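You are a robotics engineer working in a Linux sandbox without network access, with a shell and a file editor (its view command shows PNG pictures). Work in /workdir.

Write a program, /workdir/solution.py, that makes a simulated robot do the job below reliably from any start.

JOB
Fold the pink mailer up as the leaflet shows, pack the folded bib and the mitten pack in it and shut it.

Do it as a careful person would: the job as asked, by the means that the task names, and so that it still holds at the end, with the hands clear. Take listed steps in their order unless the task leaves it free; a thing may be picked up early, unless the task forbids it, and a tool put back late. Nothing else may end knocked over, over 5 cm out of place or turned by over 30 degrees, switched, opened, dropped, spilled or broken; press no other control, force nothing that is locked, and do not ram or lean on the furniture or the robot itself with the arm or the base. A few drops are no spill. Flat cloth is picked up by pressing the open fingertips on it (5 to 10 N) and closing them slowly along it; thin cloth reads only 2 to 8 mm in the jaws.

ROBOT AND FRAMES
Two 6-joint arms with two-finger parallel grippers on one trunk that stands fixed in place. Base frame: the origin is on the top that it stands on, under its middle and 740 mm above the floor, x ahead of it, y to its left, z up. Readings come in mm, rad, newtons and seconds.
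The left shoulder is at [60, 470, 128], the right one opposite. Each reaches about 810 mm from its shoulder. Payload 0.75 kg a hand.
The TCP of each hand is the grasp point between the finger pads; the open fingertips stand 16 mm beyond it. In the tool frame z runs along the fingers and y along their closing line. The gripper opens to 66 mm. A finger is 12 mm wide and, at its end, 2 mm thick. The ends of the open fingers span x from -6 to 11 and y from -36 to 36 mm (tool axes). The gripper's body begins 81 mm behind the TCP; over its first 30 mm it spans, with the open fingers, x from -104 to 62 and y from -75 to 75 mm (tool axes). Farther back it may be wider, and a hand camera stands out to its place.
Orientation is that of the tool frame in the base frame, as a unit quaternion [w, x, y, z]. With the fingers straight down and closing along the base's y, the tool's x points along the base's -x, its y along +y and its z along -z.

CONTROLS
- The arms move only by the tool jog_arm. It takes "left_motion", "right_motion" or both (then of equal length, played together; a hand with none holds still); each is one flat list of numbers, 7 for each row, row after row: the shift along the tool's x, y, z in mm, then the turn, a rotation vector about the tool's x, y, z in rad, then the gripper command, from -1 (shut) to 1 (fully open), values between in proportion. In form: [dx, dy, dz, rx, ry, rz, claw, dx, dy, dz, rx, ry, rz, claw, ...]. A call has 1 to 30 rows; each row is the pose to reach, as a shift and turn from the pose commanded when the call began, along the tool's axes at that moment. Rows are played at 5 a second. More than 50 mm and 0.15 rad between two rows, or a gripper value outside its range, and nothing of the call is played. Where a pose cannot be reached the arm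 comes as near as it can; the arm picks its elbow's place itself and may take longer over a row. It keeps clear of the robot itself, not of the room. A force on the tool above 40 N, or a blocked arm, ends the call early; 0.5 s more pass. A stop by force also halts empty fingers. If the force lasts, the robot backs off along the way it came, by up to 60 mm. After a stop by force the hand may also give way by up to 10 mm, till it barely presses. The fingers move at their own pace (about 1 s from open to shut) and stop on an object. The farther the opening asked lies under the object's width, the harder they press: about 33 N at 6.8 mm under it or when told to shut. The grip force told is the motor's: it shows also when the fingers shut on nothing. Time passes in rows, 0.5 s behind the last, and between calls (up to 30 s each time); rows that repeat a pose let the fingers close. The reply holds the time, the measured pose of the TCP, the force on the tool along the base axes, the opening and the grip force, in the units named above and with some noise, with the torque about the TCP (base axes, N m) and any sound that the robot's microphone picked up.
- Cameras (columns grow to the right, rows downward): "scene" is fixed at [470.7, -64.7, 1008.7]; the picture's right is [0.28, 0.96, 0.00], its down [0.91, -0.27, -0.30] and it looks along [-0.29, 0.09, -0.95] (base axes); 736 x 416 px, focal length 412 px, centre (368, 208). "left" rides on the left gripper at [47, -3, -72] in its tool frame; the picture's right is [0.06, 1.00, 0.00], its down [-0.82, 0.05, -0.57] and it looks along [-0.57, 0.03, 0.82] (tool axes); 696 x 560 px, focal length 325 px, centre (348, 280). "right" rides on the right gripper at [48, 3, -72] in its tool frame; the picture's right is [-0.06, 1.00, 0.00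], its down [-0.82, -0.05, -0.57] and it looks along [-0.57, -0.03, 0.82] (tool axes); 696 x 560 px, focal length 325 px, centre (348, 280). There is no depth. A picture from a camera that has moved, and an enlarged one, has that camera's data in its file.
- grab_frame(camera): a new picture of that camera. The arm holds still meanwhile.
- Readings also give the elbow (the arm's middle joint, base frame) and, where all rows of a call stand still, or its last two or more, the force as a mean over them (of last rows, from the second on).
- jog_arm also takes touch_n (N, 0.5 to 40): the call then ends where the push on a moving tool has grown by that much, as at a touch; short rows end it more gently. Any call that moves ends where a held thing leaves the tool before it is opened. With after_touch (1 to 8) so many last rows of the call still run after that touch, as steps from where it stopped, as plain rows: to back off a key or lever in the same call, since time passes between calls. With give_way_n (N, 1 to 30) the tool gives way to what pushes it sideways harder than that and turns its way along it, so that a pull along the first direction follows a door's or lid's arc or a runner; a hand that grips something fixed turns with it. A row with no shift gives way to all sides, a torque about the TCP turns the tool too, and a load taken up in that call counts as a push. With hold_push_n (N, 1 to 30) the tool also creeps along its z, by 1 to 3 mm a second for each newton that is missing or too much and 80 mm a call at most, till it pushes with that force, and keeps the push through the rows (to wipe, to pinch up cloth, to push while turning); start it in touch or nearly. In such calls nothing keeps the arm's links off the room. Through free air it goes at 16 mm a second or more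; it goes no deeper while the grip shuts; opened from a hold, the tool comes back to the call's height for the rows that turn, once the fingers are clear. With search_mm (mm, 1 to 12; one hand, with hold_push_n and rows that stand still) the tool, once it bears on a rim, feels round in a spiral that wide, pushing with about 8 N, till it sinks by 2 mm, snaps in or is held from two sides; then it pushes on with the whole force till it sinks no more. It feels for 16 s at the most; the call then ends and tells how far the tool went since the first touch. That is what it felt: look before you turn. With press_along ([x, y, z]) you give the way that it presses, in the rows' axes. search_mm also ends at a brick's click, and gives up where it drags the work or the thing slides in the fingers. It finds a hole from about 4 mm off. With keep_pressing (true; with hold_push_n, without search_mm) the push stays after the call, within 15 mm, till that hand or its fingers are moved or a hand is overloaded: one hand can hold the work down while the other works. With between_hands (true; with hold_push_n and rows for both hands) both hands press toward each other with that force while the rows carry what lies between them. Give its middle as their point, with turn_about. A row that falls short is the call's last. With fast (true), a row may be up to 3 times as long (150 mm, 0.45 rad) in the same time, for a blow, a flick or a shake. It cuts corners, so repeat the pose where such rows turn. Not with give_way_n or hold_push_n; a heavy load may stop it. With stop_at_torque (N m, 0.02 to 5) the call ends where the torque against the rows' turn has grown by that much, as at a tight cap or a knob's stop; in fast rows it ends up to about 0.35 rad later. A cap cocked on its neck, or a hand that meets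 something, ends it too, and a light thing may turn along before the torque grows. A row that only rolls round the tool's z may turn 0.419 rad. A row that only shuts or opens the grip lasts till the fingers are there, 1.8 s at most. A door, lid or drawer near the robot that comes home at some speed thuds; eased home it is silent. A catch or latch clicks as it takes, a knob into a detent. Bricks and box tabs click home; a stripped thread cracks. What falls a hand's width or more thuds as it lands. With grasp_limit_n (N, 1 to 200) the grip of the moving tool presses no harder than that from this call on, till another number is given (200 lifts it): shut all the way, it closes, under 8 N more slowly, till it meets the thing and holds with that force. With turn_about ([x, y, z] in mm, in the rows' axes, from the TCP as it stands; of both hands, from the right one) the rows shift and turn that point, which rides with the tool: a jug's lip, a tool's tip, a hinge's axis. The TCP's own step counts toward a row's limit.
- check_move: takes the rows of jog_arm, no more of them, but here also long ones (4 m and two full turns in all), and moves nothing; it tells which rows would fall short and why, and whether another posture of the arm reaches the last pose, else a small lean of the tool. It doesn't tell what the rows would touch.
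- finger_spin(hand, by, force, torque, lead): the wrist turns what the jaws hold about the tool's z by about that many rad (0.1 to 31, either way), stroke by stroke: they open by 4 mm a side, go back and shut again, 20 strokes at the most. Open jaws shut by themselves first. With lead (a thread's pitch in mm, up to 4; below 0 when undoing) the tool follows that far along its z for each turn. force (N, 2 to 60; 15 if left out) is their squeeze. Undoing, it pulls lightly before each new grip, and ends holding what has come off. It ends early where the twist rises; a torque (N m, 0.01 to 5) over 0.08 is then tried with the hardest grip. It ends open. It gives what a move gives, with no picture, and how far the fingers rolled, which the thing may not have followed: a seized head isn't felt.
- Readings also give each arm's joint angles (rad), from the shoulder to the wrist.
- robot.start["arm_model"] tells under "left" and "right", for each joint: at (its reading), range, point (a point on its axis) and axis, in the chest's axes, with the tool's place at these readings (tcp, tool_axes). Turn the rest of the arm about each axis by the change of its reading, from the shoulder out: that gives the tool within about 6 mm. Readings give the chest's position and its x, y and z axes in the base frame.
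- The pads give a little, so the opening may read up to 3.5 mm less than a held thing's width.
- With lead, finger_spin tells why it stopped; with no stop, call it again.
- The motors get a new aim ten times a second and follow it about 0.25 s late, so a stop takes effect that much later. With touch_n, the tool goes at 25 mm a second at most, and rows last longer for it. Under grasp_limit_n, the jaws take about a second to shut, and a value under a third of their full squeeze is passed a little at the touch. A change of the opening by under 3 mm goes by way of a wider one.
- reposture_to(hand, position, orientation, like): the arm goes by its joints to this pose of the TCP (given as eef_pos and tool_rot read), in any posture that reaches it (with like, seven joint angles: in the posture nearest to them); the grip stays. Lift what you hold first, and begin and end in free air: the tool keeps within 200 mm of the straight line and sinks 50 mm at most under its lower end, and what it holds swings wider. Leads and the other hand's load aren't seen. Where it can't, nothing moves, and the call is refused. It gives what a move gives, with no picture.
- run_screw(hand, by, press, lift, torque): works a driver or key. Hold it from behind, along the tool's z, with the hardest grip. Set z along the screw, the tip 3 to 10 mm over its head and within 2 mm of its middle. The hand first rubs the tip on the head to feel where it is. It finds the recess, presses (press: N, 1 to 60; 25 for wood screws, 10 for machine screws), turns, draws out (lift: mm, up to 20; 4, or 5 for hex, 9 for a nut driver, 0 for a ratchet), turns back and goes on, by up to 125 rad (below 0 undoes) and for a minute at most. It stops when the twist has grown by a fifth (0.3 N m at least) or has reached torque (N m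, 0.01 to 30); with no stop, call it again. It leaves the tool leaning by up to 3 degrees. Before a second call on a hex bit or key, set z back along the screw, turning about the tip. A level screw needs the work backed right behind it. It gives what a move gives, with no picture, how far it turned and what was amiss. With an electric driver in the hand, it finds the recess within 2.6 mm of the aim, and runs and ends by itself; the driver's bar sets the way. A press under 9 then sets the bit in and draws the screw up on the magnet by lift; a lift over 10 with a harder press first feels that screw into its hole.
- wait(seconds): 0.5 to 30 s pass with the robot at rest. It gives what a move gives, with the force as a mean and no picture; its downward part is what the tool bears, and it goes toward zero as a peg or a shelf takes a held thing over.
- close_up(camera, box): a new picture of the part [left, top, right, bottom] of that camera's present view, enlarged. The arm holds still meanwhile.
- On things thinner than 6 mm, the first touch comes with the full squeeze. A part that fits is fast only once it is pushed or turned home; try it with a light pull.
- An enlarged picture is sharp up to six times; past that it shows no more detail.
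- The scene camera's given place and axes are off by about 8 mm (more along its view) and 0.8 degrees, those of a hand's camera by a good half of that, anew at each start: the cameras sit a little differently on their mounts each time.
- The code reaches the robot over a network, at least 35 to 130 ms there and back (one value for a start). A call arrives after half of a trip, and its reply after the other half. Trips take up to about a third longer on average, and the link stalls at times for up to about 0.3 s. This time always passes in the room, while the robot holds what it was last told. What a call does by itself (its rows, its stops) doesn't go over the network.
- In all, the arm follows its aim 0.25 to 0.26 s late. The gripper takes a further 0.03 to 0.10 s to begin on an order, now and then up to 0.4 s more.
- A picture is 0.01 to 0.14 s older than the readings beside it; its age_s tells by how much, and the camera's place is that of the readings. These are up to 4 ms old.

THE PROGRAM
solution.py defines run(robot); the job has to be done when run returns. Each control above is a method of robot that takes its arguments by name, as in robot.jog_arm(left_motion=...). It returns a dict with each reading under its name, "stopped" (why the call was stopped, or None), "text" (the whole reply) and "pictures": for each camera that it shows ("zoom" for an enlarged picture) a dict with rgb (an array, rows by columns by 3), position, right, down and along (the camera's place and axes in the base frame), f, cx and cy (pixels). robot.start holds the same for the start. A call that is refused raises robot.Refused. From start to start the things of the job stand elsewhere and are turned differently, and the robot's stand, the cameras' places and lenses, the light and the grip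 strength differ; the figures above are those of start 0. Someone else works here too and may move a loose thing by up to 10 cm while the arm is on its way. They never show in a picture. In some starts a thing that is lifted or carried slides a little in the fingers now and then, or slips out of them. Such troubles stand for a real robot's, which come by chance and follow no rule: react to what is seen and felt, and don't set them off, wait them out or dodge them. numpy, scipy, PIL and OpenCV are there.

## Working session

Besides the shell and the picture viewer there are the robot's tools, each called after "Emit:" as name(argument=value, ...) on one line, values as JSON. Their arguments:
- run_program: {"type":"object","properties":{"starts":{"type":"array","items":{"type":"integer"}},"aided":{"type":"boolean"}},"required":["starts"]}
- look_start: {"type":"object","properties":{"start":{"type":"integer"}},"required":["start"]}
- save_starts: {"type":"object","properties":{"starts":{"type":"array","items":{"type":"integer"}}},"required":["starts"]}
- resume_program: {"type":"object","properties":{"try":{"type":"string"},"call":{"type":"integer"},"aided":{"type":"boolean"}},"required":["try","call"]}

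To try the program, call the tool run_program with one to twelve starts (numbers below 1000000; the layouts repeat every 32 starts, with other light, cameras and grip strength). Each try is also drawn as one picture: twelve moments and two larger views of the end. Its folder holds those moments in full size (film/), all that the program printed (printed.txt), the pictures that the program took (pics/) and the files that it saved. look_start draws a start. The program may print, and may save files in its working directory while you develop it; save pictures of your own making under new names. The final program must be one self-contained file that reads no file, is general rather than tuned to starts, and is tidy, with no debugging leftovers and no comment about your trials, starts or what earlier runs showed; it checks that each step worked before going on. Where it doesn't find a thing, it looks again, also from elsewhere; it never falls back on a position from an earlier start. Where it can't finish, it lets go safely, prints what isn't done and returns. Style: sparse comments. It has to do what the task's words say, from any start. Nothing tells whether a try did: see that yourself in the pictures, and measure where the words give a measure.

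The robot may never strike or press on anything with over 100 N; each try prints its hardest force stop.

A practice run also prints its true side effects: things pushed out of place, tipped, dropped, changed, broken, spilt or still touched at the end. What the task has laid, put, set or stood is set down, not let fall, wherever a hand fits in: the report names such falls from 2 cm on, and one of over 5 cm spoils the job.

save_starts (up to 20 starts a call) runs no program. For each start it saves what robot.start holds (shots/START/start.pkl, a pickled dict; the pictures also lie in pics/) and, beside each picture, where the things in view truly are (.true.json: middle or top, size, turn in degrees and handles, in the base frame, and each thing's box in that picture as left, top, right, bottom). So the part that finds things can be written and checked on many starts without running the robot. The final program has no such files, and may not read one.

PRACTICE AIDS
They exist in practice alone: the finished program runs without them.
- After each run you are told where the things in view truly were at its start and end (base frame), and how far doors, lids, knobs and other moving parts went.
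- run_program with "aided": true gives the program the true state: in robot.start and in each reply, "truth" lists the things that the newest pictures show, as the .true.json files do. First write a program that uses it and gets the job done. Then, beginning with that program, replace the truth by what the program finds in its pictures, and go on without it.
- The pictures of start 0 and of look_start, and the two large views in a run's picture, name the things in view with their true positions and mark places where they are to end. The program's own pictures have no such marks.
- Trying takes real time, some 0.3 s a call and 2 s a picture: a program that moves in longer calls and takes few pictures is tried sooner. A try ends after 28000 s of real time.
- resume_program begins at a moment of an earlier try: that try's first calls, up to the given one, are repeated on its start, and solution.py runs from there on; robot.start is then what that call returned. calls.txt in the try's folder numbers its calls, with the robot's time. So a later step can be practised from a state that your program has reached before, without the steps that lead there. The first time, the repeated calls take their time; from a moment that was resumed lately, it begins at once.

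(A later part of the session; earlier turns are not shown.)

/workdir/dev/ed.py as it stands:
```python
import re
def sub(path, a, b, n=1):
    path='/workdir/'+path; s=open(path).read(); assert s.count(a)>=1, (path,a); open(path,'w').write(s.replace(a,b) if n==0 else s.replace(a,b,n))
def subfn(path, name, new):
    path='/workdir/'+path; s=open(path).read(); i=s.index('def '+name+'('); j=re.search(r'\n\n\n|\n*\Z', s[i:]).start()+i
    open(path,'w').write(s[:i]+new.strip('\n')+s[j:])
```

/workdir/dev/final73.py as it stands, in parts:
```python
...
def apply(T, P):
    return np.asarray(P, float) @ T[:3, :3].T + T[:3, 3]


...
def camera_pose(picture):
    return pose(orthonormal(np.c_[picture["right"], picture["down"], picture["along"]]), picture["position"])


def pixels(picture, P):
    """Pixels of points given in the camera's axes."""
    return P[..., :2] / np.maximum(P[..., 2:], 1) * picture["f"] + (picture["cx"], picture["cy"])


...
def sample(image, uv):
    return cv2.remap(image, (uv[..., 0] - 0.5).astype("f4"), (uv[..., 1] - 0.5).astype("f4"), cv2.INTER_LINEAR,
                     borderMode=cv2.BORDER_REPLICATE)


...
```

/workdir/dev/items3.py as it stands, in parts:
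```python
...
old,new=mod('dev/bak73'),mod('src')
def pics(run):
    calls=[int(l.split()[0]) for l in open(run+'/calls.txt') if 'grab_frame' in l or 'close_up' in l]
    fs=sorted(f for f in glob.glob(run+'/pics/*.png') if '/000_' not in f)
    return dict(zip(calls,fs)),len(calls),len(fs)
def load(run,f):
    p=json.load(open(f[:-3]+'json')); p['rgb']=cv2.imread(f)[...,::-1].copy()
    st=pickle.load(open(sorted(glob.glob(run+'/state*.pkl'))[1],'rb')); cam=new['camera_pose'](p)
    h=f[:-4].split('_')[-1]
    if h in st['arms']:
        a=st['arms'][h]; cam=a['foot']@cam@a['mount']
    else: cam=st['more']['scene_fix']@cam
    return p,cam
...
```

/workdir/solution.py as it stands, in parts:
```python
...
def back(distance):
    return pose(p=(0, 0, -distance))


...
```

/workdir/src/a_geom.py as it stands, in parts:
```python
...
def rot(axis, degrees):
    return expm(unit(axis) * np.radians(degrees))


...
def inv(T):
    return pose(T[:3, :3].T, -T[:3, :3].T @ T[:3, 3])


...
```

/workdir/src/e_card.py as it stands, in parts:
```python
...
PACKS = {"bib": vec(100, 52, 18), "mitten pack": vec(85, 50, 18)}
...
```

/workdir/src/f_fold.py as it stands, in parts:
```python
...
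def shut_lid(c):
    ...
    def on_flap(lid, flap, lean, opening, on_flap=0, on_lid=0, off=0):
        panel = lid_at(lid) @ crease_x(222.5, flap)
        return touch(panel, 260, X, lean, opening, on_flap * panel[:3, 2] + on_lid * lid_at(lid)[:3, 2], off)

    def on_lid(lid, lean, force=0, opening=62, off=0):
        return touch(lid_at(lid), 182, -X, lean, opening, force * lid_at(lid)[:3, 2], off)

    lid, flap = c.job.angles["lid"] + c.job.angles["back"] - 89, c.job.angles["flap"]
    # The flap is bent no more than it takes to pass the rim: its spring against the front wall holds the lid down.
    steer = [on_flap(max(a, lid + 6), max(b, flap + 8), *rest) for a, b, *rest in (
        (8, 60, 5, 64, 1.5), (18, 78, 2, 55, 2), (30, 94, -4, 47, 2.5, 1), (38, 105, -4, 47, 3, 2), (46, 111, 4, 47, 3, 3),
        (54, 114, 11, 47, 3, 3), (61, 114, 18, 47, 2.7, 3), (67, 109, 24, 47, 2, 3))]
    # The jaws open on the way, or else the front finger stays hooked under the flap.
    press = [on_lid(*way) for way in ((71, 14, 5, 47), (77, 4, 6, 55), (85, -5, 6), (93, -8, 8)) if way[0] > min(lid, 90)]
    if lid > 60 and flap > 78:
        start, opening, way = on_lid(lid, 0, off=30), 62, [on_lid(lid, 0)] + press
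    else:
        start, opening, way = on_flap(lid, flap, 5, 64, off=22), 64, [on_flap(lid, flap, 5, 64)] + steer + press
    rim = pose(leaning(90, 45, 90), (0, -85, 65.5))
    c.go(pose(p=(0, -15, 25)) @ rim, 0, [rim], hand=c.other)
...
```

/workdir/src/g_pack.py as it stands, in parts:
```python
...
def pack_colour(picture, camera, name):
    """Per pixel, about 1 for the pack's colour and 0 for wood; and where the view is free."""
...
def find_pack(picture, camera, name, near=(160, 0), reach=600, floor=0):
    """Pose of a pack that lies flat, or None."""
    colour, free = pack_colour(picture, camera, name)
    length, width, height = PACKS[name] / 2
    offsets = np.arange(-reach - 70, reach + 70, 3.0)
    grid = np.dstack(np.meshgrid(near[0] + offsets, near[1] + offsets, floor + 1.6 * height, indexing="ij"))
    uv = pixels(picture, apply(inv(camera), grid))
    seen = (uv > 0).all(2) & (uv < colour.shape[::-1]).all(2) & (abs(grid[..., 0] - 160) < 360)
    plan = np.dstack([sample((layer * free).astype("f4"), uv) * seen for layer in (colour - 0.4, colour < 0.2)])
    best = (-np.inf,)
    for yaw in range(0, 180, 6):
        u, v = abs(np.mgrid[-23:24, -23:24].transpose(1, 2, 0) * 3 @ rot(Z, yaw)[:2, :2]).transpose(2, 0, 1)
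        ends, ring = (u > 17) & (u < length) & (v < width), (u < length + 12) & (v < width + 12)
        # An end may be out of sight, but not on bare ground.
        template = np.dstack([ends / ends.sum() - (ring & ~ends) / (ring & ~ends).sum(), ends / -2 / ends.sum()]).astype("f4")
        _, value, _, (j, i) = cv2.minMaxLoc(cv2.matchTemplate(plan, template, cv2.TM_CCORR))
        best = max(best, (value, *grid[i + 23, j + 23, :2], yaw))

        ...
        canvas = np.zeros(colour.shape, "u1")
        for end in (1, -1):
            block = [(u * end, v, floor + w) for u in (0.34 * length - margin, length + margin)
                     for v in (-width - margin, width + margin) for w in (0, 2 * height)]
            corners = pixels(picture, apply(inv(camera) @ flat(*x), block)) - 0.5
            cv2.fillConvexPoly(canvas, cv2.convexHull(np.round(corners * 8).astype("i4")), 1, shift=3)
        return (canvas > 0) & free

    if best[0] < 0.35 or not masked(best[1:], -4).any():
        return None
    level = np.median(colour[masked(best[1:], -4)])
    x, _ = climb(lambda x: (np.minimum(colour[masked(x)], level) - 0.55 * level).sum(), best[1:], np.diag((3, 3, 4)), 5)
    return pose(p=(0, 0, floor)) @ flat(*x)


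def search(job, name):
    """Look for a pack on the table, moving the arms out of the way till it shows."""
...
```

```bash
cd /workdir; cat > dev/items5.py <<'P'
import sys; sys.path.insert(0,'dev')
from items3 import *
globals().update({k:new[k] for k in ('pack_colour','PACKS','pixels','apply','inv','sample','rot','Z','camera_pose')})
VAR=[(1,0),(1,.5),(1.25,.5),(1.5,.5)]
def scores(picture,camera,name,near,reach,floor,true):
    colour, free = pack_colour(picture, camera, name)
    length, width, height = PACKS[name] / 2
    offsets = np.arange(-reach - 70, reach + 70, 3.0)
    grid = np.dstack(np.meshgrid(near[0] + offsets, near[1] + offsets, floor + 1.6 * height, indexing="ij"))
    grid=grid[abs(grid[:,0,0]-160)<440]
    uv = pixels(picture, apply(inv(camera), grid))
    seen = (uv > 0).all(2) & (uv < colour.shape[::-1]).all(2) & (abs(grid[..., 0] - 160) < 360)
    L=lambda layer: sample((layer * free).astype("f4"), uv) * seen
    plans={g:L(np.minimum(colour*g,1)-0.4) for g in {v[0] for v in VAR}}; bare=L(colour<0.2)
    best=[-9]*len(VAR)
    for yaw in range(0, 180, 12):
        u, v = abs(np.mgrid[-23:24, -23:24].transpose(1, 2, 0) * 3 @ rot(Z, yaw)[:2, :2]).transpose(2, 0, 1)
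        ends, ring = (u > 17) & (u < length) & (v < width), (u < length + 12) & (v < width + 12)
        t=(ends / ends.sum() - (ring & ~ends) / (ring & ~ends).sum()).astype("f4")
        B=cv2.matchTemplate(bare,(ends/ends.sum()).astype('f4'),cv2.TM_CCORR); A={g:cv2.matchTemplate(p,t,cv2.TM_CCORR) for g,p in plans.items()}
        best=[np.maximum(b,A[g]-w*B) for b,(g,w) in zip(best,VAR)]
    G=grid[23:-23,23:-23,:2]; d=np.linalg.norm(G-true,axis=2)
    pos=[b[d<35].max() if (d<35).any() else -9 for b in best]; neg=[b[d>110].max() if (d>110).any() else -9 for b in best]
    w=G.reshape(-1,2)[np.where(d>110,best[-1],-9).argmax()]
    return pos,neg,w
R=[]
if sys.argv[1]=='a':
  for s in sorted(os.listdir('shots'),key=int):
    d=pickle.load(open(f'shots/{s}/start.pkl','rb')); T={}
    for cam in ('scene','left','right'):
        T.update({t['name']:t for t in json.load(open(f'shots/{s}/pics/000_{cam}.true.json'))['things']})
    for cam in ('scene','left','right'):
        p=d['pictures'][cam]
        for n,tn in(('bib','folded bib'),('mitten pack','mitten pack')):
            if tn in T: R.append((s,cam,n,*scores(p,camera_pose(p),n,(160,0),600,0,T[tn]['centre'][:2])))
else:
  for run in sorted(glob.glob('runs/073_*')):
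    M,a,b=pics(run); n=0
    for l in open(run+'/log.txt'):
        m=re.match(r'#(\d+) seen (bib|mitten pack) .* F\S+ (-?[\d.]+),(-?[\d.]+)',l); t=re.match(r'#(\d+) in tray',l)
        if m and int(m[1])<(64 if '307' in run else 999):
            xy=(float(m[3]),float(m[4])); R.append((run[-3:],'close',m[2],*scores(*load(run,M[int(m[1])]),m[2],(160,0),600,0,xy)))
        if t:
            nm=('bib','mitten pack')[n]; R.append((run[-3:],'tray',nm,*scores(*load(run,M[int(t[1])]),nm,(215,0),200,2.4+18*n,(203,0)))); n+=1
pickle.dump(R,open(f'/tmp/sc_{sys.argv[1]}.pkl','wb'))
P
(OMP_NUM_THREADS=1 python3 dev/items5.py a & OMP_NUM_THREADS=1 python3 dev/items5.py b; wait); python3 - <<'P'
import pickle,numpy as np
np.set_printoptions(precision=2,suppress=True)
R=pickle.load(open('/tmp/sc_a.pkl','rb'))+pickle.load(open('/tmp/sc_b.pkl','rb'))
for n in ('bib','mitten pack'):
    print(n,'worst false'); 
    for r in sorted([r for r in R if r[2]==n],key=lambda r:-r[4][2])[:6]: print('  ',r[:2],np.array(r[4]),r[5])
    print(n,'weakest true')
    for r in sorted([r for r in R if r[2]==n and r[1] in('close','tray')],key=lambda r:r[3][2])[:4]: print('  ',r[:2],np.array(r[3]))
    print('  scene true pct',np.percentile([r[3] for r in R if r[2]==n and r[1]=='scene'],(10,25,50,75,90),axis=0).T)
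P
```

```text
bib worst false
   ('1', 'scene') [0.33 0.27 0.29 0.29] [-198.  593.]
   ('305', 'tray') [0.23 0.21 0.21 0.21] [50. 48.]
   ('347', 'scene') [0.2 0.2 0.2 0.2] [504. 131.]
   ('345', 'scene') [0.21 0.19 0.19 0.19] [504. 182.]
   ('318', 'tray') [0.23 0.19 0.19 0.19] [47. 45.]
   ('342', 'scene') [0.22 0.19 0.19 0.19] [504. 131.]
bib weakest true
   ('313', 'tray') [0.46 0.4  0.53 0.59]
   ('319', 'tray') [0.52 0.46 0.59 0.68]
   ('318', 'tray') [0.52 0.47 0.61 0.66]
   ('313', 'close') [0.58 0.52 0.61 0.62]
  scene true pct [[0.33 0.56 0.68 0.74 0.78]
 [0.33 0.52 0.67 0.73 0.78]
 [0.34 0.57 0.73 0.78 0.81]
 [0.34 0.59 0.74 0.78 0.82]]
mitten pack worst false
   ('341', 'scene') [0.34 0.24 0.28 0.28] [-51.  14.]
   ('0', 'scene') [0.29 0.22 0.28 0.3 ] [-6.  8.]
   ('307', 'close') [0.26 0.26 0.28 0.28] [ -54. -247.]
   ('1', 'scene') [0.28 0.22 0.28 0.28] [-198.  599.]
   ('356', 'scene') [0.24 0.21 0.27 0.29] [-198.  -16.]
   ('12', 'scene') [0.29 0.23 0.27 0.28] [15. 11.]
mitten pack weakest true
   ('314', 'close') [0.43 0.35 0.45 0.55]
   ('314', 'close') [0.44 0.34 0.46 0.57]
   ('316', 'close') [0.54 0.47 0.46 0.45]
   ('316', 'close') [0.48 0.47 0.47 0.47]
  scene true pct [[0.36 0.44 0.67 0.74 0.77]
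 [0.31 0.41 0.61 0.7  0.73]
 [0.36 0.47 0.67 0.71 0.75]
 [0.39 0.51 0.68 0.72 0.76]]
```

```bash
cd /workdir; python3 - <<'P'
import sys; sys.path.insert(0,'dev')
from ed import sub
p='src/g_pack.py'
sub(p,'''    plan = np.dstack([sample((layer * free).astype("f4"), uv) * seen for layer in (colour - 0.4, colour < 0.2)])
''','''    coloured, bare = np.minimum(1.5 * colour, 1) - 0.4, colour < 0.2
    plan = np.dstack([sample((layer * free).astype("f4"), uv) * seen for layer in (coloured, bare)])
''')
sub(p,'best[0] < 0.35','best[0] < 0.38')
P
cat > dev/clear.py <<'P'
import re,glob,sys,numpy as np
for r in sorted(glob.glob(f'runs/{sys.argv[1]}*')):
    v=dict(lid=0,back=0,tuck_flap=0); pts=[]
    for l in open(r+'/log.txt'):
        for k in v:
            m=re.search(r'\| .*?(?<![A-Za-z_])'+k+r'=(-?\d+)',l)
            if m: v[k]=int(m[1])
        if ' steered' in l:
            b,L,F=np.radians([v['back']-90,v['back']-90+v['lid'],v['back']-90+v['lid']+v['tuck_flap']])
            pts.append((-54+62.7*np.sin(b)+105.8*np.sin(L)+57.2*np.sin(F),1.3+62.7*np.cos(b)+105.8*np.cos(L)+57.2*np.cos(F),v['lid'],v['tuck_flap']))
    if pts:
        P=np.array(pts[:13]); print(r[-8:],'gap at rim %.1f'%(51.6-np.interp(-64.5,-P[:,1],P[:,0])),'peak',P[:,3].max(),' '.join(f'{a:.0f}/{b:.0f}' for a,b in P[4:10,2:]))
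P
python3 dev/clear.py 073; python3 dev/clear.py 066; python3 dev/items3.py 2>&1 | grep -A1 start307 | cut -c1-330
```

```text
start303 gap at rim 4.0 peak 111.0 35/107 43/111 51/111 58/111 65/110 70/104
start304 gap at rim 10.9 peak 118.0 34/108 43/114 52/118 58/118 66/117 69/104
start305 gap at rim 19.2 peak 127.0 33/108 41/120 48/121 54/126 63/127 71/104
start306 gap at rim 8.8 peak 116.0 33/116 41/116 48/116 56/116 65/114 72/104
start311 gap at rim 8.8 peak 116.0 34/110 43/115 50/115 57/116 65/115 73/103
start313 gap at rim 9.9 peak 117.0 33/107 43/113 51/117 58/117 65/116 76/101
start314 gap at rim 9.0 peak 116.0 34/108 43/112 50/116 58/116 65/115 79/100
start316 gap at rim 9.0 peak 116.0 34/108 42/113 50/116 58/116 64/115 71/104
start317 gap at rim 7.9 peak 115.0 34/110 43/114 51/115 58/115 65/114 71/104
start318 gap at rim 9.0 peak 116.0 35/109 44/114 52/116 59/116 66/115 76/101
start319 gap at rim 11.8 peak 119.0 31/111 40/116 48/118 56/119 63/118 74/103
start100 gap at rim 29.9 peak 138.0 32/111 40/122 48/125 58/138 64/129 72/104
start101 gap at rim 17.6 peak 127.0 32/109 42/118 49/124 54/124 63/127 69/104
start102 gap at rim 16.0 peak 123.0 32/111 41/117 51/123 59/123 66/123 70/108
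start103 gap at rim 13.4 peak 122.0 34/108 42/114 51/119 58/121 64/122 70/104
start106 gap at rim 10.1 peak 119.0 33/106 42/112 50/114 58/118 65/119 70/104
start110 gap at rim 15.9 peak 123.0 31/113 41/122 48/123 55/123 63/123 72/104
start111 gap at rim 13.0 peak 121.0 33/108 42/116 50/117 58/121 65/121 71/104
start113 gap at rim 17.7 peak 125.0 33/108 40/119 50/124 57/125 65/124 72/106
start114 gap at rim 12.8 peak 120.0 34/107 42/117 48/117 56/120 63/120 73/103
start117 gap at rim 26.1 peak 134.0 33/110 42/120 50/124 56/134 63/126 70/104
start126 gap at rim 14.2 peak 124.0 33/109 43/117 49/123 55/121 64/124 71/104
runs/073_start307 137 137
   b  0.88(162,-296) 0.87(162,-296)   b  0.86(158,-294) 0.88(158,-294)   m  0.82(31,260) 0.76(31,260)   m  0.47(75,265) 0.39(75,322)   m  0.41(86,289) 0.39(86,346)   m  0.48(84,291) 0.45(84,348)   m  0.44(84,288) 0.42(85,345)   m  0.46(85,290) 0.43(85,347)   m  0.45(84,288) 0.42(85,345)   m  0.48(84,291) 0.45(84,348)   m  0.45(8
```

```bash
cd /workdir; python3 - <<'P'
import sys; sys.path.insert(0,'dev')
from ed import sub
p='src/f_fold.py'
sub(p,'(46, 111, 4, 47, 3, 3)','(46, 112, 4, 47, 3, 3)')
sub(p,'(54, 114, 11, 47, 3, 3), (61, 114, 18, 47, 2.7, 3)','(54, 116, 11, 47, 3, 3), (61, 115, 18, 47, 2.7, 3)')
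sub(p,"    # The flap is bent no more than it takes to pass the rim: its spring against the front wall holds the lid down.\n","    # The flap is bent no more than it takes to pass the rim, or else the lid springs back.\n")
P
python3 dev/final.py; cp solution.py dev/final74.py; mkdir -p dev/bak74; cp src/* dev/bak74/; grep -n "#" solution.py | cut -c1-150; cat src/e_look.py
```

```text
unused: ['run', '__getitem__']
leftover: [] semicolons: []
1784 lines; longest 126 0
114:# ---------------------------------------------------------------- arms
116:TIP = vec(2.5, 0, 17.0)  # middle of the fingertips in the tool frame
118:STIFFNESS = vec(80, 265, 227, 25, 40, 10.4) * 1000  # N mm / rad
406:# ---------------------------------------------------------------- pictures
409:# Half of the blank's outline; x runs from the lid to the front wall, y across.
569:# ---------------------------------------------------------------- calibration
658:# ---------------------------------------------------------------- the mailer
660:HINGE, SKIN = 1.3, 1.2  # height of the creases' axes and half the card's thickness
793:        # The hand may sink while its wrist turns over.
901:# ---------------------------------------------------------------- seeing the mailer
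910:# The creases of each part, and the angles to try them from.
1057:# ---------------------------------------------------------------- folding
1059:STANDING = 15  # from this angle on, a wall holds its ears off the table
1060:WING_IN = 68  # from this angle on, the lid hides a wing from the front
1156:    if c.end < 0:  # this crease has to bear the lid, and sets better when held
1174:    # Pushed low and far out, or else the wall gives way and jams the ear on the table.
1220:    else:  # the wall has been rolled before and has sprung open
1225:    # The tabs ride up on the floor before they reach their slots, so the inner finger rises.
1228:    # With the front wall leaning out, its ear props the side wall's top and keeps the tabs high.
1277:    pushed = wall(91) @ crease_x(116.7, c.job.angles["lid"])  # the lid gives way as far as the back wall can
1318:    # The flap is bent no more than it takes to pass the rim, or else the lid springs back.
1322:    # The jaws open on the way, or else the front finger stays hooked under the flap.
1332:    c.job.angles.update(back=90, lid=35, flap=72)  # where they spring back to, should this fail
1344:# ---------------------------------------------------------------- the packs
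1371:        # An end may be out of sight, but not on bare ground.
1546:# ---------------------------------------------------------------- the job


# ---------------------------------------------------------------- seeing the mailer

CREASES = [name for name in panels(defaultdict(float)) if name != "base"]
LAYERS = {name: vec(*[[(x, y, HINGE + z, 1) for x, y in outline] for z in (-SKIN, 0, SKIN)])
          for name, (_, outline) in panels(defaultdict(float)).items()}
MIDDLES = {name: layers[1].mean(0) for name, layers in LAYERS.items()}
STATE = ["x", "y", "yaw"] + CREASES
STEPS = vec(4, 4, 2, *[4 if name in ("back", "lid") else 8 for name in CREASES])
LEAST = vec(*[-2 if name.split()[-1] in ("front", "back", "outer", "top", "inner") else -np.inf for name in STATE])
# The creases of each part, and the angles to try them from.
PARTS = {"front": (["front"], [0, 20, 40, 60, 84]), "back": (["back"], [0, 20, 40, 60, 86]),
         "flap": (["flap"], [0, 30, 58]),
         "lid": (["lid", "flap"], [(0, 58), (20, 62), (35, 68), (50, 68), (62, 68),
                                   (62, 110), (75, 103), (80, 50), (90, 90)]),
         **{f"{hand} {part}": ([f"{hand} {part}"], [-10, 15, 40, 65, 92])
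            for hand in HANDS for part in ("front ear", "back ear", "wing")},
         **{f"{hand} side": ([f"{hand} {part}" for part in ("outer", "top", "inner")],
                             [(0, 0, 0), (0, 0, 25), (20, 0, 0), (45, 0, 0),
                              (48, 45, 10), (48, 54, 40), (48, 46, 64), (90, 86, 94)])
            for hand in HANDS}}


def climb(score, x, steps, rounds):
    """Raise a score by trying ever smaller steps."""
    x, best = np.array(x, float), score(x)
    for scale in 0.5 ** np.arange(rounds):
        for _ in range(8):
            before = best
            for step in steps * scale:
                for trial in (x + step, x - step):
                    value = score(trial)
                    if value > best:
                        x, best = trial, value
                        break
            if best < before + 0.05:
                break
    return x, best


class Evidence:
    """What a picture tells, pixel by pixel, for the card's faces and for its dashed cut edges."""

    def __init__(self, picture, camera, middle, grain):
        per_mm = picture["f"] / apply(inv(camera), middle)[2]
        scale = 1 / (per_mm * grain)
        f, cx, cy = picture["f"], picture["cx"] - 0.5 / scale, picture["cy"] - 0.5 / scale
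        lens = vec((f, 0, cx), (0, f, cy), (0, 0, 1 / scale))
        self.eye, self.projection, self.area = camera[:3, 3], lens @ inv(camera)[:3], grain ** 2 / 100

        rgb = cv2.GaussianBlur(picture["rgb"].astype("f4"), (0, 0), 0.8)
        pink = np.clip((pinkness(rgb) - 0.035) / 0.04, 0, 1)
        light = np.percentile(rgb[..., 0][pink > 0.5], 90) if pink.max() > 0.5 else 200
        ground = ((rgb[..., 0] - rgb[..., 2]) / (rgb.sum(2) + 40) > 0.11) | (rgb[..., 1] > 0.55 * light)
        grey, window = picture["rgb"][..., 1].astype("f4"), np.ones((max(3, int(4 * per_mm) | 1),) * 2)
        spots = [cv2.blur(cv2.morphologyEx(grey, kind, window), window.shape)
                 for kind in (cv2.MORPH_TOPHAT, cv2.MORPH_BLACKHAT)]
        dashed = np.clip((np.minimum(*spots) / light - 0.025) / 0.06, 0, 1) * cv2.dilate(pink, window, iterations=2)
        face = (pink - (1 - pink) * ground) * (1 - dashed)
        self.face, dashed = (cv2.resize(v.astype("f4"), None, fx=scale, fy=scale, interpolation=cv2.INTER_AREA)
                             for v in (face, dashed))
        self.edge = 3 * cv2.GaussianBlur(dashed, (0, 0), 1.0)

    def outlines(self, x):
        """Each panel's distance, and the pixels of its far face, its middle and its near face."""
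        base = flat(*x[:3])
        for name, (T, _) in panels(dict(zip(CREASES, x[3:]))).items():
            T = base @ T
            uv, way = LAYERS[name] @ (self.projection @ T).T, self.eye - T[:3] @ MIDDLES[name]
            yield way @ way, (uv[..., :2] / uv[..., 2:])[::1 if way @ T[:3, 2] > 0 else -1]

    def draw(self, x):
        """The mailer's faces as 1 and its cut edges as 2."""
        canvas = np.zeros(self.face.shape, "u1")
        for _, layers in sorted(self.outlines(x), key=lambda part: -part[0]):
            for value, polygon in zip((2, 2, 1), (layers * 8 + 0.5).astype("i4")):
                cv2.fillPoly(canvas, [polygon], value, shift=3)
        return canvas

    def score(self, x, edges=1):
        """The area in square centimetres that bears out such a mailer, less that which speaks against it."""
        canvas = self.draw(x)
        return self.area * (cv2.copyTo(self.face, canvas).sum() + edges * cv2.copyTo(self.edge, canvas & 2).sum())

    def agreement(self, x):
        """Pink under the mailer, against that with the pink beside it and the ground at its rim."""
        covered, window = np.minimum(self.draw(x), 1), np.ones((25, 25))
        pink, rim = self.face > 0.5, covered > cv2.erode(covered, window)
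        return (pink * covered).sum() / ((pink * cv2.dilate(covered, window)).sum() + (rim & (self.face < -0.5)).sum() + 1)

    def steps(self, x, free):
        """Changes of each free number alone, and with the creases making up for it in the picture."""
        def corners(x):
            return np.concatenate([layers[1] for _, layers in self.outlines(x)]).ravel()

        plain, coupled = np.diag(STEPS)[free], []
        J = vec(*[corners(x + step) - corners(x) for step in plain]).T
        for i in range(len(free)):
            rest = [k for k in range(3, len(free)) if k != i]
            made_up = np.linalg.solve(J[:, rest].T @ J[:, rest] + 6 * np.eye(len(rest)), J[:, rest].T @ J[:, i])
            if np.linalg.norm(made_up) > 0.2:
                coupled.append(plain[i] - made_up @ plain[rest])
        return vec(*plain, *coupled)


def fit_mailer(picture, camera, expected, doubts, held):
    """Pose and crease angles as listed in STATE, and the share of the seen area that bears them out."""
    coarse, fine = (Evidence(picture, camera, (*expected[:2], 30), grain) for grain in (2.0, 1.0))
    loose = {name for part in doubts for name in PARTS[part][0]}
    angles = dict(zip(STATE, expected))
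    loose.update(end for end in ENDS.values() if angles[end] > 20 and angles["left outer" if end == "front" else "lid"] < 20)
    free = [i for i, name in enumerate(STATE) if i < 3 or name in loose]

    def judged(evidence, edges=1):
        def score(x):
            off = ((x - expected) / STEPS) ** 2
            doubt = 0.6 * np.log1p(off / 1.7).sum() + 0.5 * held * off[:3].sum() + 99 * (x < LEAST).any()
            return evidence.score(x, edges) - doubt
        return score

    shifts = np.zeros((5, len(STATE)))
    shifts[:, :3] = vec((20, 0, 0), (0, 20, 0), (0, 0, 8), (14, 0, 6), (14, 0, -6)) @ rot(Z, expected[2]).T
    x, _ = climb(judged(coarse, 0), expected, shifts, 5)
    x, best = climb(judged(coarse), x, coarse.steps(x, free), 2)
    for part in doubts:
        own = [STATE.index(name) for name in PARTS[part][0]]
        for guess in PARTS[part][1]:
            trial = x.copy()
            trial[own] = guess
            if abs(trial - x).max() > 12 and judged(coarse)(trial) > best - 25:
                rival = climb(judged(coarse), trial, np.diag(STEPS)[own + [0, 1, 2]], 2)
                x, best = max((x, best), rival, key=lambda fit: fit[1])
    x, _ = climb(judged(fine), x, fine.steps(x, free), 4)
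    return x, fine.agreement(x)


def lid_gap(picture, camera):
    """Height of the dark wedge between the right wall's rim and a lid that stands ajar; camera in the mailer's axes."""
    grid = vec(*[[(x, -77, z) for z in np.arange(52, 82, 0.5)] for x in range(22, 36)])
    light = np.percentile(sample(picture["rgb"][..., 0], pixels(picture, apply(inv(camera), grid))), 70, axis=0) + 1
    return 0.5 * (light < 0.75 * np.maximum.accumulate(light)).sum()


def look(job, *doubts, hand=None):
    """Bring up to date the mailer's pose and the angles of the given parts; tells how far it has moved."""
    before, held = job.base, any(arm.push.any() for arm in job.rig.arms.values())
    expected = np.r_[before[:2, 3], yaw_of(before), [job.angles[name] for name in CREASES]]
    for margin in (30, 60, 60, 160):
        x, agreement = fit_mailer(*(job.view(hand) if hand else job.close_view(margin)), expected, doubts, held or bool(hand))
        settled = (abs(x - expected)[:3] < (8, 8, 4)).all() and (held or agreement > 0.9)
        expected[:3], job.base = x[:3], before if hand else flat(*x[:3])
        if settled:
            break
    job.angles.update(zip(CREASES, x[3:])); looked(job, before, expected, doubts, agreement)
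    return apart(before, job.base)[0]
```

Emit:
run_program(starts=[400,401,402,403,404,405,406,407,408,409,410,411])

```text
start 400: the program ran to its end; ended at 1057 s after 435 calls; force stops 0; side effects: none; picture: runs/075_start400/film.png
truly, at the start (base frame, mm): pink mailer middle [171.0, -91.0, 2.0], turned 75.0 degrees; folded bib middle [251.0, -381.0, 9.0], turned -85.0 degrees; pink mailer inside top [168.0, -90.0, 3.0], turned 75.0 degrees; mitten pack middle [306.0, 247.0, 9.0], turned -78.0 degrees; pink mailer right front ear middle [281.0, -8.0, 2.0], turned to -0.0 degrees (shut 90.0, open 0.0); pink mailer right outer wall middle [203.0, 25.0, 2.0], turned to -0.0 degrees (shut 90.0, open 0.0); pink mailer right wall top middle [212.0, 58.0, 2.0], turned to 0.0 degrees (shut 90.0, open 0.0); pink mailer right inner wall middle [221.0, 91.0, 2.0], turned to 0.0 degrees (shut 90.0, open 0.0); pink mailer front wall middle [254.0, -114.0, 2.0], turned to 0.0 degrees (shut 90.0, open 0.0); pink mailer right back ear middle [119.0, 36.0, 2.0], turned to 0.0 degrees (shut 90.0, open 0.0); pink mailer back wall middle [89.0, -69.0, 2.0], turned to -0.0 degrees (shut 90.0, open 0.0); pink mailer left front ear middle [224.0, -218.0, 2.0], turned to -0.0 degrees (shut 90.0, open 0.0); pink mailer right lid wing middle [34.0, 50.0, 2.0], turned to 0.0 degrees (shut 90.0, open 0.0); pink mailer left outer wall middle [140.0, -207.0, 2.0], turned to -0.0 degrees (shut 90.0, open 0.0); pink mailer left wall top middle [131.0, -241.0, 2.0], turned to 0.0 degrees (shut 90.0, open 0.0); pink mailer left inner wall middle [122.0, -274.0, 2.0], turned to 0.0 degrees (shut 90.0, open 0.0)
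truly, at the end (base frame, mm): pink mailer middle [232.0, 18.0, 2.0], turned 96.0 degrees; folded bib middle [223.0, 15.0, 12.0], turned -84.0 degrees; pink mailer inside top [228.0, 18.0, 3.0], turned 96.0 degrees; mitten pack middle [222.0, 16.0, 29.0], turned -83.0 degrees; pink mailer right wall top middle [223.0, 103.0, 65.0], turned to 87.0 degrees (shut 90.0, open 0.0); pink mailer right front ear middle [253.0, 106.0, 32.0], turned to 89.5 degrees (shut 90.0, open 0.0); pink mailer right outer wall middle [223.0, 106.0, 33.0], turned to 89.6 degrees (shut 90.0, open 0.0); pink mailer right inner wall middle [223.0, 99.0, 34.0], turned to 92.4 degrees (shut 90.0, open 0.0); pink mailer right lid wing middle [223.0, 94.0, 39.0], turned to 91.9 degrees (shut 90.0, open 0.0); pink mailer left wall top middle [242.0, -66.0, 65.0], turned to 82.5 degrees (shut 90.0, open 0.0); pink mailer left outer wall middle [242.0, -70.0, 33.0], turned to 89.6 degrees (shut 90.0, open 0.0); pink mailer left front ear middle [272.0, -63.0, 32.0], turned to 89.5 degrees (shut 90.0, open 0.0); pink mailer left inner wall middle [241.0, -63.0, 34.0], turned to 96.8 degrees (shut 90.0, open 0.0); pink mailer left back ear middle [212.0, -69.0, 31.0], turned to 89.5 degrees (shut 90.0, open 0.0); pink mailer left lid wing middle [240.0, -58.0, 39.0], turned to 90.7 degrees (shut 90.0, open 0.0); pink mailer lid middle [232.0, 18.0, 62.0], turned to 91.3 degrees (shut 90.0, open 0.0)
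truly, parts that move: pink mailer right front ear turns from 90 (shut) to 0 (open) degrees: -0 at the start, -24.8 to 160.6 on the way, 89.5 at the end; pink mailer right outer wall turns from 90 (shut) to 0 (open) degrees: -0 at the start, -0 to 90.5 on the way, 89.6 at the end; pink mailer right wall top turns from 90 (shut) to 0 (open) degrees: 0 at the start, 0 to 87.2 on the way, 87 at the end; pink mailer right inner wall turns from 90 (shut) to 0 (open) degrees: 0 at the start, 0 to 107.5 on the way, 92.4 at the end; pink mailer front wall turns from 90 (shut) to 0 (open) degrees: 0 at the start, 0 to 147.3 on the way, 89.1 at the end; pink mailer right back ear turns from 90 (shut) to 0 (open) degrees: 0 at the start, -32.8 to 160 on the way, 89.5 at the end; pink mailer back wall turns from 90 (shut) to 0 (open) degrees: -0 at the start, -1 to 149.3 on the way, 91.2 at the end; pink mailer left front ear turns from 90 (shut) to 0 (open) degrees: -0 at the start, -30.1 to 159.6 on the way, 89.5 at the end
The mailer is packed and shut.

start 401: the program ran to its end; ended at 1037 s after 439 calls; force stops 0; side effects: none; picture: runs/075_start401/film.png
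truly, at the start (base frame, mm): pink mailer middle [217.0, 59.0, 2.0], turned 88.0 degrees; folded bib middle [209.0, -383.0, 9.0], turned 91.0 degrees; pink mailer inside top [213.0, 59.0, 3.0], turned 88.0 degrees; mitten pack middle [93.0, 306.0, 9.0], turned -24.0 degrees; pink mailer left front ear middle [297.0, -52.0, 2.0], turned to -0.0 degrees (shut 90.0, open 0.0); pink mailer left inner wall middle [210.0, -130.0, 2.0], turned to 0.0 degrees (shut 90.0, open 0.0); pink mailer left wall top middle [211.0, -96.0, 2.0], turned to 0.0 degrees (shut 90.0, open 0.0); pink mailer left outer wall middle [212.0, -61.0, 2.0], turned to -0.0 degrees (shut 90.0, open 0.0); pink mailer right front ear middle [305.0, 165.0, 2.0], turned to -0.0 degrees (shut 90.0, open 0.0); pink mailer right outer wall middle [221.0, 179.0, 2.0], turned to -0.0 degrees (shut 90.0, open 0.0); pink mailer right wall top middle [222.0, 214.0, 2.0], turned to 0.0 degrees (shut 90.0, open 0.0); pink mailer front wall middle [302.0, 56.0, 2.0], turned to 0.0 degrees (shut 90.0, open 0.0); pink mailer right inner wall middle [223.0, 248.0, 2.0], turned to 0.0 degrees (shut 90.0, open 0.0); pink mailer left back ear middle [129.0, -46.0, 2.0], turned to 0.0 degrees (shut 90.0, open 0.0); pink mailer right back ear middle [136.0, 171.0, 2.0], turned to 0.0 degrees (shut 90.0, open 0.0); pink mailer back wall middle [131.0, 62.0, 2.0], turned to -0.0 degrees (shut 90.0, open 0.0)
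truly, at the end (base frame, mm): pink mailer middle [235.0, 23.0, 2.0], turned 98.0 degrees; folded bib middle [225.0, 17.0, 12.0], turned 97.0 degrees; pink mailer inside top [231.0, 23.0, 3.0], turned 98.0 degrees; mitten pack middle [226.0, 21.0, 29.0], turned -81.0 degrees; pink mailer right wall top middle [223.0, 108.0, 65.0], turned to 90.6 degrees (shut 90.0, open 0.0); pink mailer right front ear middle [253.0, 112.0, 31.0], turned to 89.5 degrees (shut 90.0, open 0.0); pink mailer right outer wall middle [223.0, 111.0, 33.0], turned to 89.6 degrees (shut 90.0, open 0.0); pink mailer right inner wall middle [224.0, 104.0, 34.0], turned to 88.7 degrees (shut 90.0, open 0.0); pink mailer right lid wing middle [222.0, 98.0, 39.0], turned to 94.3 degrees (shut 90.0, open 0.0); pink mailer left wall top middle [246.0, -61.0, 65.0], turned to 82.7 degrees (shut 90.0, open 0.0); pink mailer left outer wall middle [246.0, -64.0, 33.0], turned to 89.6 degrees (shut 90.0, open 0.0); pink mailer left back ear middle [216.0, -65.0, 32.0], turned to 89.5 degrees (shut 90.0, open 0.0); pink mailer left inner wall middle [245.0, -57.0, 34.0], turned to 96.6 degrees (shut 90.0, open 0.0); pink mailer left lid wing middle [242.0, -52.0, 39.0], turned to 93.0 degrees (shut 90.0, open 0.0); pink mailer lid middle [233.0, 23.0, 62.0], turned to 92.8 degrees (shut 90.0, open 0.0); pink mailer front wall middle [288.0, 30.0, 33.0], turned to 90.5 degrees (shut 90.0, open 0.0)
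truly, parts that move: pink mailer left front ear turns from 90 (shut) to 0 (open) degrees: -0 at the start, -24.9 to 162.5 on the way, 89.5 at the end; pink mailer left inner wall turns from 90 (shut) to 0 (open) degrees: 0 at the start, -0.1 to 109.8 on the way, 96.6 at the end; pink mailer left wall top turns from 90 (shut) to 0 (open) degrees: 0 at the start, 0 to 82.9 on the way, 82.7 at the end; pink mailer left outer wall turns from 90 (shut) to 0 (open) degrees: -0 at the start, -0 to 90.5 on the way, 89.6 at the end; pink mailer right front ear turns from 90 (shut) to 0 (open) degrees: -0 at the start, -30.1 to 159.5 on the way, 89.5 at the end; pink mailer right outer wall turns from 90 (shut) to 0 (open) degrees: -0 at the start, -0 to 90.5 on the way, 89.6 at the end; pink mailer right wall top turns from 90 (shut) to 0 (open) degrees: 0 at the start, 0 to 92.1 on the way, 90.6 at the end; pink mailer front wall turns from 90 (shut) to 0 (open) degrees: 0 at the start, 0 to 147.3 on the way, 90.5 at the end
The mailer is packed and shut.

start 402: the program ran to its end; ended at 1053 s after 441 calls; force stops 0; side effects: none; picture: runs/075_start402/film.png
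truly, at the start (base frame, mm): pink mailer middle [254.0, 45.0, 2.0], turned 73.0 degrees; folded bib middle [134.0, -291.0, 9.0], turned 36.0 degrees; pink mailer inside top [250.0, 47.0, 3.0], turned 73.0 degrees; mitten pack middle [251.0, 415.0, 9.0], turned 117.0 degrees; pink mailer left front ear middle [303.0, -83.0, 2.0], turned to -0.0 degrees (shut 90.0, open 0.0); pink mailer front wall middle [336.0, 20.0, 2.0], turned to 0.0 degrees (shut 90.0, open 0.0); pink mailer left outer wall middle [219.0, -69.0, 2.0], turned to -0.0 degrees (shut 90.0, open 0.0); pink mailer left wall top middle [209.0, -103.0, 2.0], turned to 0.0 degrees (shut 90.0, open 0.0); pink mailer left inner wall middle [199.0, -135.0, 2.0], turned to 0.0 degrees (shut 90.0, open 0.0); pink mailer right front ear middle [366.0, 125.0, 2.0], turned to -0.0 degrees (shut 90.0, open 0.0); pink mailer left back ear middle [142.0, -34.0, 2.0], turned to 0.0 degrees (shut 90.0, open 0.0); pink mailer back wall middle [172.0, 71.0, 2.0], turned to -0.0 degrees (shut 90.0, open 0.0); pink mailer right outer wall middle [289.0, 160.0, 2.0], turned to -0.0 degrees (shut 90.0, open 0.0); pink mailer right inner wall middle [310.0, 226.0, 2.0], turned to 0.0 degrees (shut 90.0, open 0.0); pink mailer right wall top middle [299.0, 193.0, 2.0], turned to 0.0 degrees (shut 90.0, open 0.0); pink mailer right back ear middle [206.0, 174.0, 2.0], turned to 0.0 degrees (shut 90.0, open 0.0)
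truly, at the end (base frame, mm): pink mailer middle [232.0, 26.0, 2.0], turned 97.0 degrees; folded bib middle [224.0, 19.0, 12.0], turned 96.0 degrees; pink mailer inside top [228.0, 25.0, 3.0], turned 97.0 degrees; mitten pack middle [221.0, 25.0, 29.0], turned 97.0 degrees; pink mailer right wall top middle [222.0, 110.0, 65.0], turned to 85.5 degrees (shut 90.0, open 0.0); pink mailer right front ear middle [252.0, 114.0, 32.0], turned to 89.5 degrees (shut 90.0, open 0.0); pink mailer right outer wall middle [221.0, 114.0, 33.0], turned to 89.6 degrees (shut 90.0, open 0.0); pink mailer right inner wall middle [222.0, 106.0, 34.0], turned to 93.8 degrees (shut 90.0, open 0.0); pink mailer right lid wing middle [222.0, 100.0, 39.0], turned to 93.8 degrees (shut 90.0, open 0.0); pink mailer left wall top middle [242.0, -59.0, 65.0], turned to 82.8 degrees (shut 90.0, open 0.0); pink mailer left outer wall middle [242.0, -62.0, 33.0], turned to 89.6 degrees (shut 90.0, open 0.0); pink mailer left front ear middle [272.0, -55.0, 32.0], turned to 89.5 degrees (shut 90.0, open 0.0); pink mailer left inner wall middle [242.0, -55.0, 34.0], turned to 96.5 degrees (shut 90.0, open 0.0); pink mailer left back ear middle [213.0, -62.0, 31.0], turned to 89.5 degrees (shut 90.0, open 0.0); pink mailer left lid wing middle [240.0, -50.0, 39.0], turned to 92.2 degrees (shut 90.0, open 0.0); pink mailer lid middle [232.0, 26.0, 62.0], turned to 91.3 degrees (shut 90.0, open 0.0)
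truly, parts that move: pink mailer left front ear turns from 90 (shut) to 0 (open) degrees: -0 at the start, -29.3 to 158.5 on the way, 89.5 at the end; pink mailer front wall turns from 90 (shut) to 0 (open) degrees: 0 at the start, -0.1 to 146.9 on the way, 89.1 at the end; pink mailer left outer wall turns from 90 (shut) to 0 (open) degrees: -0 at the start, -0 to 90.5 on the way, 89.6 at the end; pink mailer left wall top turns from 90 (shut) to 0 (open) degrees: 0 at the start, 0 to 83.1 on the way, 82.8 at the end; pink mailer left inner wall turns from 90 (shut) to 0 (open) degrees: 0 at the start, 0 to 103.7 on the way, 96.5 at the end; pink mailer right front ear turns from 90 (shut) to 0 (open) degrees: -0 at the start, -23.5 to 158.7 on the way, 89.5 at the end; pink mailer left back ear turns from 90 (shut) to 0 (open) degrees: 0 at the start, -32 to 161.1 on the way, 89.5 at the end; pink mailer back wall turns from 90 (shut) to 0 (open) degrees: -0 at the start, -1.3 to 149.1 on the way, 91.2 at the end
The mailer is packed and shut.

start 403: the program ran to its end; ended at 1037 s after 434 calls; force stops 0; side effects: none; picture: runs/075_start403/film.png
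truly, at the start (base frame, mm): pink mailer middle [188.0, 11.0, 2.0], turned 107.0 degrees; folded bib middle [144.0, -290.0, 9.0], turned 169.0 degrees; pink mailer inside top [185.0, 9.0, 3.0], turned 107.0 degrees; mitten pack middle [25.0, 254.0, 9.0], turned -87.0 degrees; pink mailer right front ear middle [238.0, 139.0, 2.0], turned to -0.0 degrees (shut 90.0, open 0.0); pink mailer front wall middle [270.0, 35.0, 2.0], turned to 0.0 degrees (shut 90.0, open 0.0); pink mailer left front ear middle [300.0, -70.0, 2.0], turned to -0.0 degrees (shut 90.0, open 0.0); pink mailer left inner wall middle [243.0, -171.0, 2.0], turned to 0.0 degrees (shut 90.0, open 0.0); pink mailer left wall top middle [233.0, -138.0, 2.0], turned to 0.0 degrees (shut 90.0, open 0.0); pink mailer left outer wall middle [223.0, -104.0, 2.0], turned to -0.0 degrees (shut 90.0, open 0.0); pink mailer right outer wall middle [154.0, 126.0, 2.0], turned to -0.0 degrees (shut 90.0, open 0.0); pink mailer right wall top middle [144.0, 159.0, 2.0], turned to 0.0 degrees (shut 90.0, open 0.0); pink mailer right inner wall middle [134.0, 192.0, 2.0], turned to 0.0 degrees (shut 90.0, open 0.0); pink mailer left back ear middle [139.0, -118.0, 2.0], turned to 0.0 degrees (shut 90.0, open 0.0); pink mailer right back ear middle [77.0, 91.0, 2.0], turned to 0.0 degrees (shut 90.0, open 0.0); pink mailer back wall middle [106.0, -14.0, 2.0], turned to -0.0 degrees (shut 90.0, open 0.0)
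truly, at the end (base frame, mm): pink mailer middle [231.0, 22.0, 2.0], turned 97.0 degrees; folded bib middle [220.0, 19.0, 12.0], turned -84.0 degrees; pink mailer inside top [227.0, 21.0, 3.0], turned 97.0 degrees; mitten pack middle [219.0, 21.0, 29.0], turned -82.0 degrees; pink mailer right wall top middle [221.0, 106.0, 65.0], turned to 84.6 degrees (shut 90.0, open 0.0); pink mailer right front ear middle [252.0, 110.0, 32.0], turned to 89.5 degrees (shut 90.0, open 0.0); pink mailer right outer wall middle [221.0, 109.0, 33.0], turned to 89.6 degrees (shut 90.0, open 0.0); pink mailer right inner wall middle [222.0, 102.0, 34.0], turned to 94.8 degrees (shut 90.0, open 0.0); pink mailer right lid wing middle [221.0, 97.0, 39.0], turned to 92.2 degrees (shut 90.0, open 0.0); pink mailer left wall top middle [241.0, -63.0, 65.0], turned to 83.5 degrees (shut 90.0, open 0.0); pink mailer left outer wall middle [241.0, -66.0, 33.0], turned to 89.6 degrees (shut 90.0, open 0.0); pink mailer left front ear middle [271.0, -60.0, 32.0], turned to 89.5 degrees (shut 90.0, open 0.0); pink mailer left inner wall middle [240.0, -59.0, 34.0], turned to 95.8 degrees (shut 90.0, open 0.0); pink mailer left back ear middle [211.0, -66.0, 31.0], turned to 89.5 degrees (shut 90.0, open 0.0); pink mailer left lid wing middle [238.0, -53.0, 39.0], turned to 94.2 degrees (shut 90.0, open 0.0); pink mailer lid middle [231.0, 22.0, 62.0], turned to 91.3 degrees (shut 90.0, open 0.0)
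truly, parts that move: pink mailer right front ear turns from 90 (shut) to 0 (open) degrees: -0 at the start, -29.5 to 164.8 on the way, 89.5 at the end; pink mailer front wall turns from 90 (shut) to 0 (open) degrees: 0 at the start, 0 to 147.1 on the way, 89.1 at the end; pink mailer left front ear turns from 90 (shut) to 0 (open) degrees: -0 at the start, -24 to 161.3 on the way, 89.5 at the end; pink mailer left inner wall turns from 90 (shut) to 0 (open) degrees: 0 at the start, 0 to 105.3 on the way, 95.8 at the end; pink mailer left wall top turns from 90 (shut) to 0 (open) degrees: 0 at the start, 0 to 83.8 on the way, 83.5 at the end; pink mailer left outer wall turns from 90 (shut) to 0 (open) degrees: -0 at the start, -0 to 90.5 on the way, 89.6 at the end; pink mailer right outer wall turns from 90 (shut) to 0 (open) degrees: -0 at the start, -0 to 90.5 on the way, 89.6 at the end; pink mailer right wall top turns from 90 (shut) to 0 (open) degrees: 0 at the start, 0 to 84.8 on the way, 84.6 at the end
The mailer is packed and shut.

start 404: the program ran to its end; ended at 1235 s after 504 calls; force stops 0; side effects: none; picture: runs/075_start404/film.png
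truly, at the start (base frame, mm): pink mailer middle [152.0, -13.0, 2.0], turned 107.0 degrees; folded bib middle [110.0, -302.0, 9.0], turned 113.0 degrees; pink mailer inside top [148.0, -14.0, 3.0], turned 107.0 degrees; mitten pack middle [57.0, 288.0, 9.0], turned 30.0 degrees; pink mailer left front ear middle [264.0, -92.0, 2.0], turned to -0.0 degrees (shut 90.0, open 0.0); pink mailer front wall middle [233.0, 12.0, 2.0], turned to 0.0 degrees (shut 90.0, open 0.0); pink mailer left inner wall middle [208.0, -194.0, 2.0], turned to 0.0 degrees (shut 90.0, open 0.0); pink mailer left wall top middle [198.0, -161.0, 2.0], turned to 0.0 degrees (shut 90.0, open 0.0); pink mailer right front ear middle [199.0, 116.0, 2.0], turned to -0.0 degrees (shut 90.0, open 0.0); pink mailer left outer wall middle [188.0, -128.0, 2.0], turned to -0.0 degrees (shut 90.0, open 0.0); pink mailer right outer wall middle [116.0, 101.0, 2.0], turned to -0.0 degrees (shut 90.0, open 0.0); pink mailer right wall top middle [105.0, 135.0, 2.0], turned to 0.0 degrees (shut 90.0, open 0.0); pink mailer left back ear middle [104.0, -142.0, 2.0], turned to 0.0 degrees (shut 90.0, open 0.0); pink mailer right inner wall middle [95.0, 167.0, 2.0], turned to 0.0 degrees (shut 90.0, open 0.0); pink mailer back wall middle [70.0, -39.0, 2.0], turned to -0.0 degrees (shut 90.0, open 0.0); pink mailer right back ear middle [39.0, 66.0, 2.0], turned to 0.0 degrees (shut 90.0, open 0.0)
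truly, at the end (base frame, mm): pink mailer middle [226.0, 20.0, 2.0], turned 96.0 degrees; folded bib middle [217.0, 13.0, 12.0], turned 96.0 degrees; pink mailer inside top [222.0, 19.0, 3.0], turned 96.0 degrees; mitten pack middle [215.0, 16.0, 29.0], turned 96.0 degrees; pink mailer right wall top middle [217.0, 105.0, 64.0], turned to 92.1 degrees (shut 90.0, open 0.0); pink mailer right front ear middle [247.0, 108.0, 32.0], turned to 89.5 degrees (shut 90.0, open 0.0); pink mailer right outer wall middle [216.0, 108.0, 33.0], turned to 89.6 degrees (shut 90.0, open 0.0); pink mailer right inner wall middle [217.0, 101.0, 33.0], turned to 87.2 degrees (shut 90.0, open 0.0); pink mailer right lid wing middle [217.0, 95.0, 39.0], turned to 93.9 degrees (shut 90.0, open 0.0); pink mailer left wall top middle [236.0, -65.0, 65.0], turned to 83.2 degrees (shut 90.0, open 0.0); pink mailer left outer wall middle [236.0, -68.0, 33.0], turned to 89.6 degrees (shut 90.0, open 0.0); pink mailer left front ear middle [267.0, -61.0, 32.0], turned to 89.5 degrees (shut 90.0, open 0.0); pink mailer left inner wall middle [236.0, -61.0, 34.0], turned to 96.1 degrees (shut 90.0, open 0.0); pink mailer left back ear middle [207.0, -68.0, 31.0], turned to 89.5 degrees (shut 90.0, open 0.0); pink mailer left lid wing middle [234.0, -57.0, 39.0], turned to 89.1 degrees (shut 90.0, open 0.0); pink mailer lid middle [226.0, 20.0, 62.0], turned to 91.3 degrees (shut 90.0, open 0.0)
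truly, parts that move: pink mailer left front ear turns from 90 (shut) to 0 (open) degrees: -0 at the start, -22.9 to 160.4 on the way, 89.5 at the end; pink mailer front wall turns from 90 (shut) to 0 (open) degrees: 0 at the start, -0.4 to 146.6 on the way, 89 at the end; pink mailer left inner wall turns from 90 (shut) to 0 (open) degrees: 0 at the start, -0.1 to 105.8 on the way, 96.1 at the end; pink mailer left wall top turns from 90 (shut) to 0 (open) degrees: 0 at the start, -0.1 to 83.5 on the way, 83.2 at the end; pink mailer right front ear turns from 90 (shut) to 0 (open) degrees: -0 at the start, -28.7 to 158.4 on the way, 89.5 at the end; pink mailer left outer wall turns from 90 (shut) to 0 (open) degrees: -0 at the start, -0.1 to 90.4 on the way, 89.6 at the end; pink mailer right outer wall turns from 90 (shut) to 0 (open) degrees: -0 at the start, -0 to 90.4 on the way, 89.6 at the end; pink mailer right wall top turns from 90 (shut) to 0 (open) degrees: 0 at the start, 0 to 93.1 on the way, 92.1 at the end
The mailer is packed and shut.

start 405: the program ran to its end; ended at 130 s after 92 calls; force stops 0; side effects: none; picture: runs/075_start405/film.png
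truly, at the start (base frame, mm): pink mailer middle [245.0, -27.0, 2.0], turned 124.0 degrees; folded bib middle [197.0, -513.0, 9.0], turned 76.0 degrees; pink mailer inside top [241.0, -29.0, 3.0], turned 124.0 degrees; mitten pack middle [10.0, 189.0, 9.0], turned -12.0 degrees; pink mailer front wall middle [316.0, 21.0, 2.0], turned to 0.0 degrees (shut 90.0, open 0.0); pink mailer left front ear middle [375.0, -70.0, 2.0], turned to -0.0 degrees (shut 90.0, open 0.0); pink mailer left outer wall middle [312.0, -126.0, 2.0], turned to -0.0 degrees (shut 90.0, open 0.0); pink mailer back wall middle [174.0, -75.0, 2.0], turned to -0.0 degrees (shut 90.0, open 0.0); pink mailer right front ear middle [254.0, 110.0, 2.0], turned to -0.0 degrees (shut 90.0, open 0.0); pink mailer right outer wall middle [178.0, 73.0, 2.0], turned to -0.0 degrees (shut 90.0, open 0.0); pink mailer left wall top middle [331.0, -155.0, 2.0], turned to 0.0 degrees (shut 90.0, open 0.0); pink mailer left back ear middle [236.0, -164.0, 2.0], turned to 0.0 degrees (shut 90.0, open 0.0); pink mailer right wall top middle [158.0, 102.0, 2.0], turned to 0.0 degrees (shut 90.0, open 0.0); pink mailer right back ear middle [114.0, 17.0, 2.0], turned to 0.0 degrees (shut 90.0, open 0.0); pink mailer left inner wall middle [350.0, -184.0, 2.0], turned to 0.0 degrees (shut 90.0, open 0.0); pink mailer right inner wall middle [139.0, 130.0, 2.0], turned to 0.0 degrees (shut 90.0, open 0.0)
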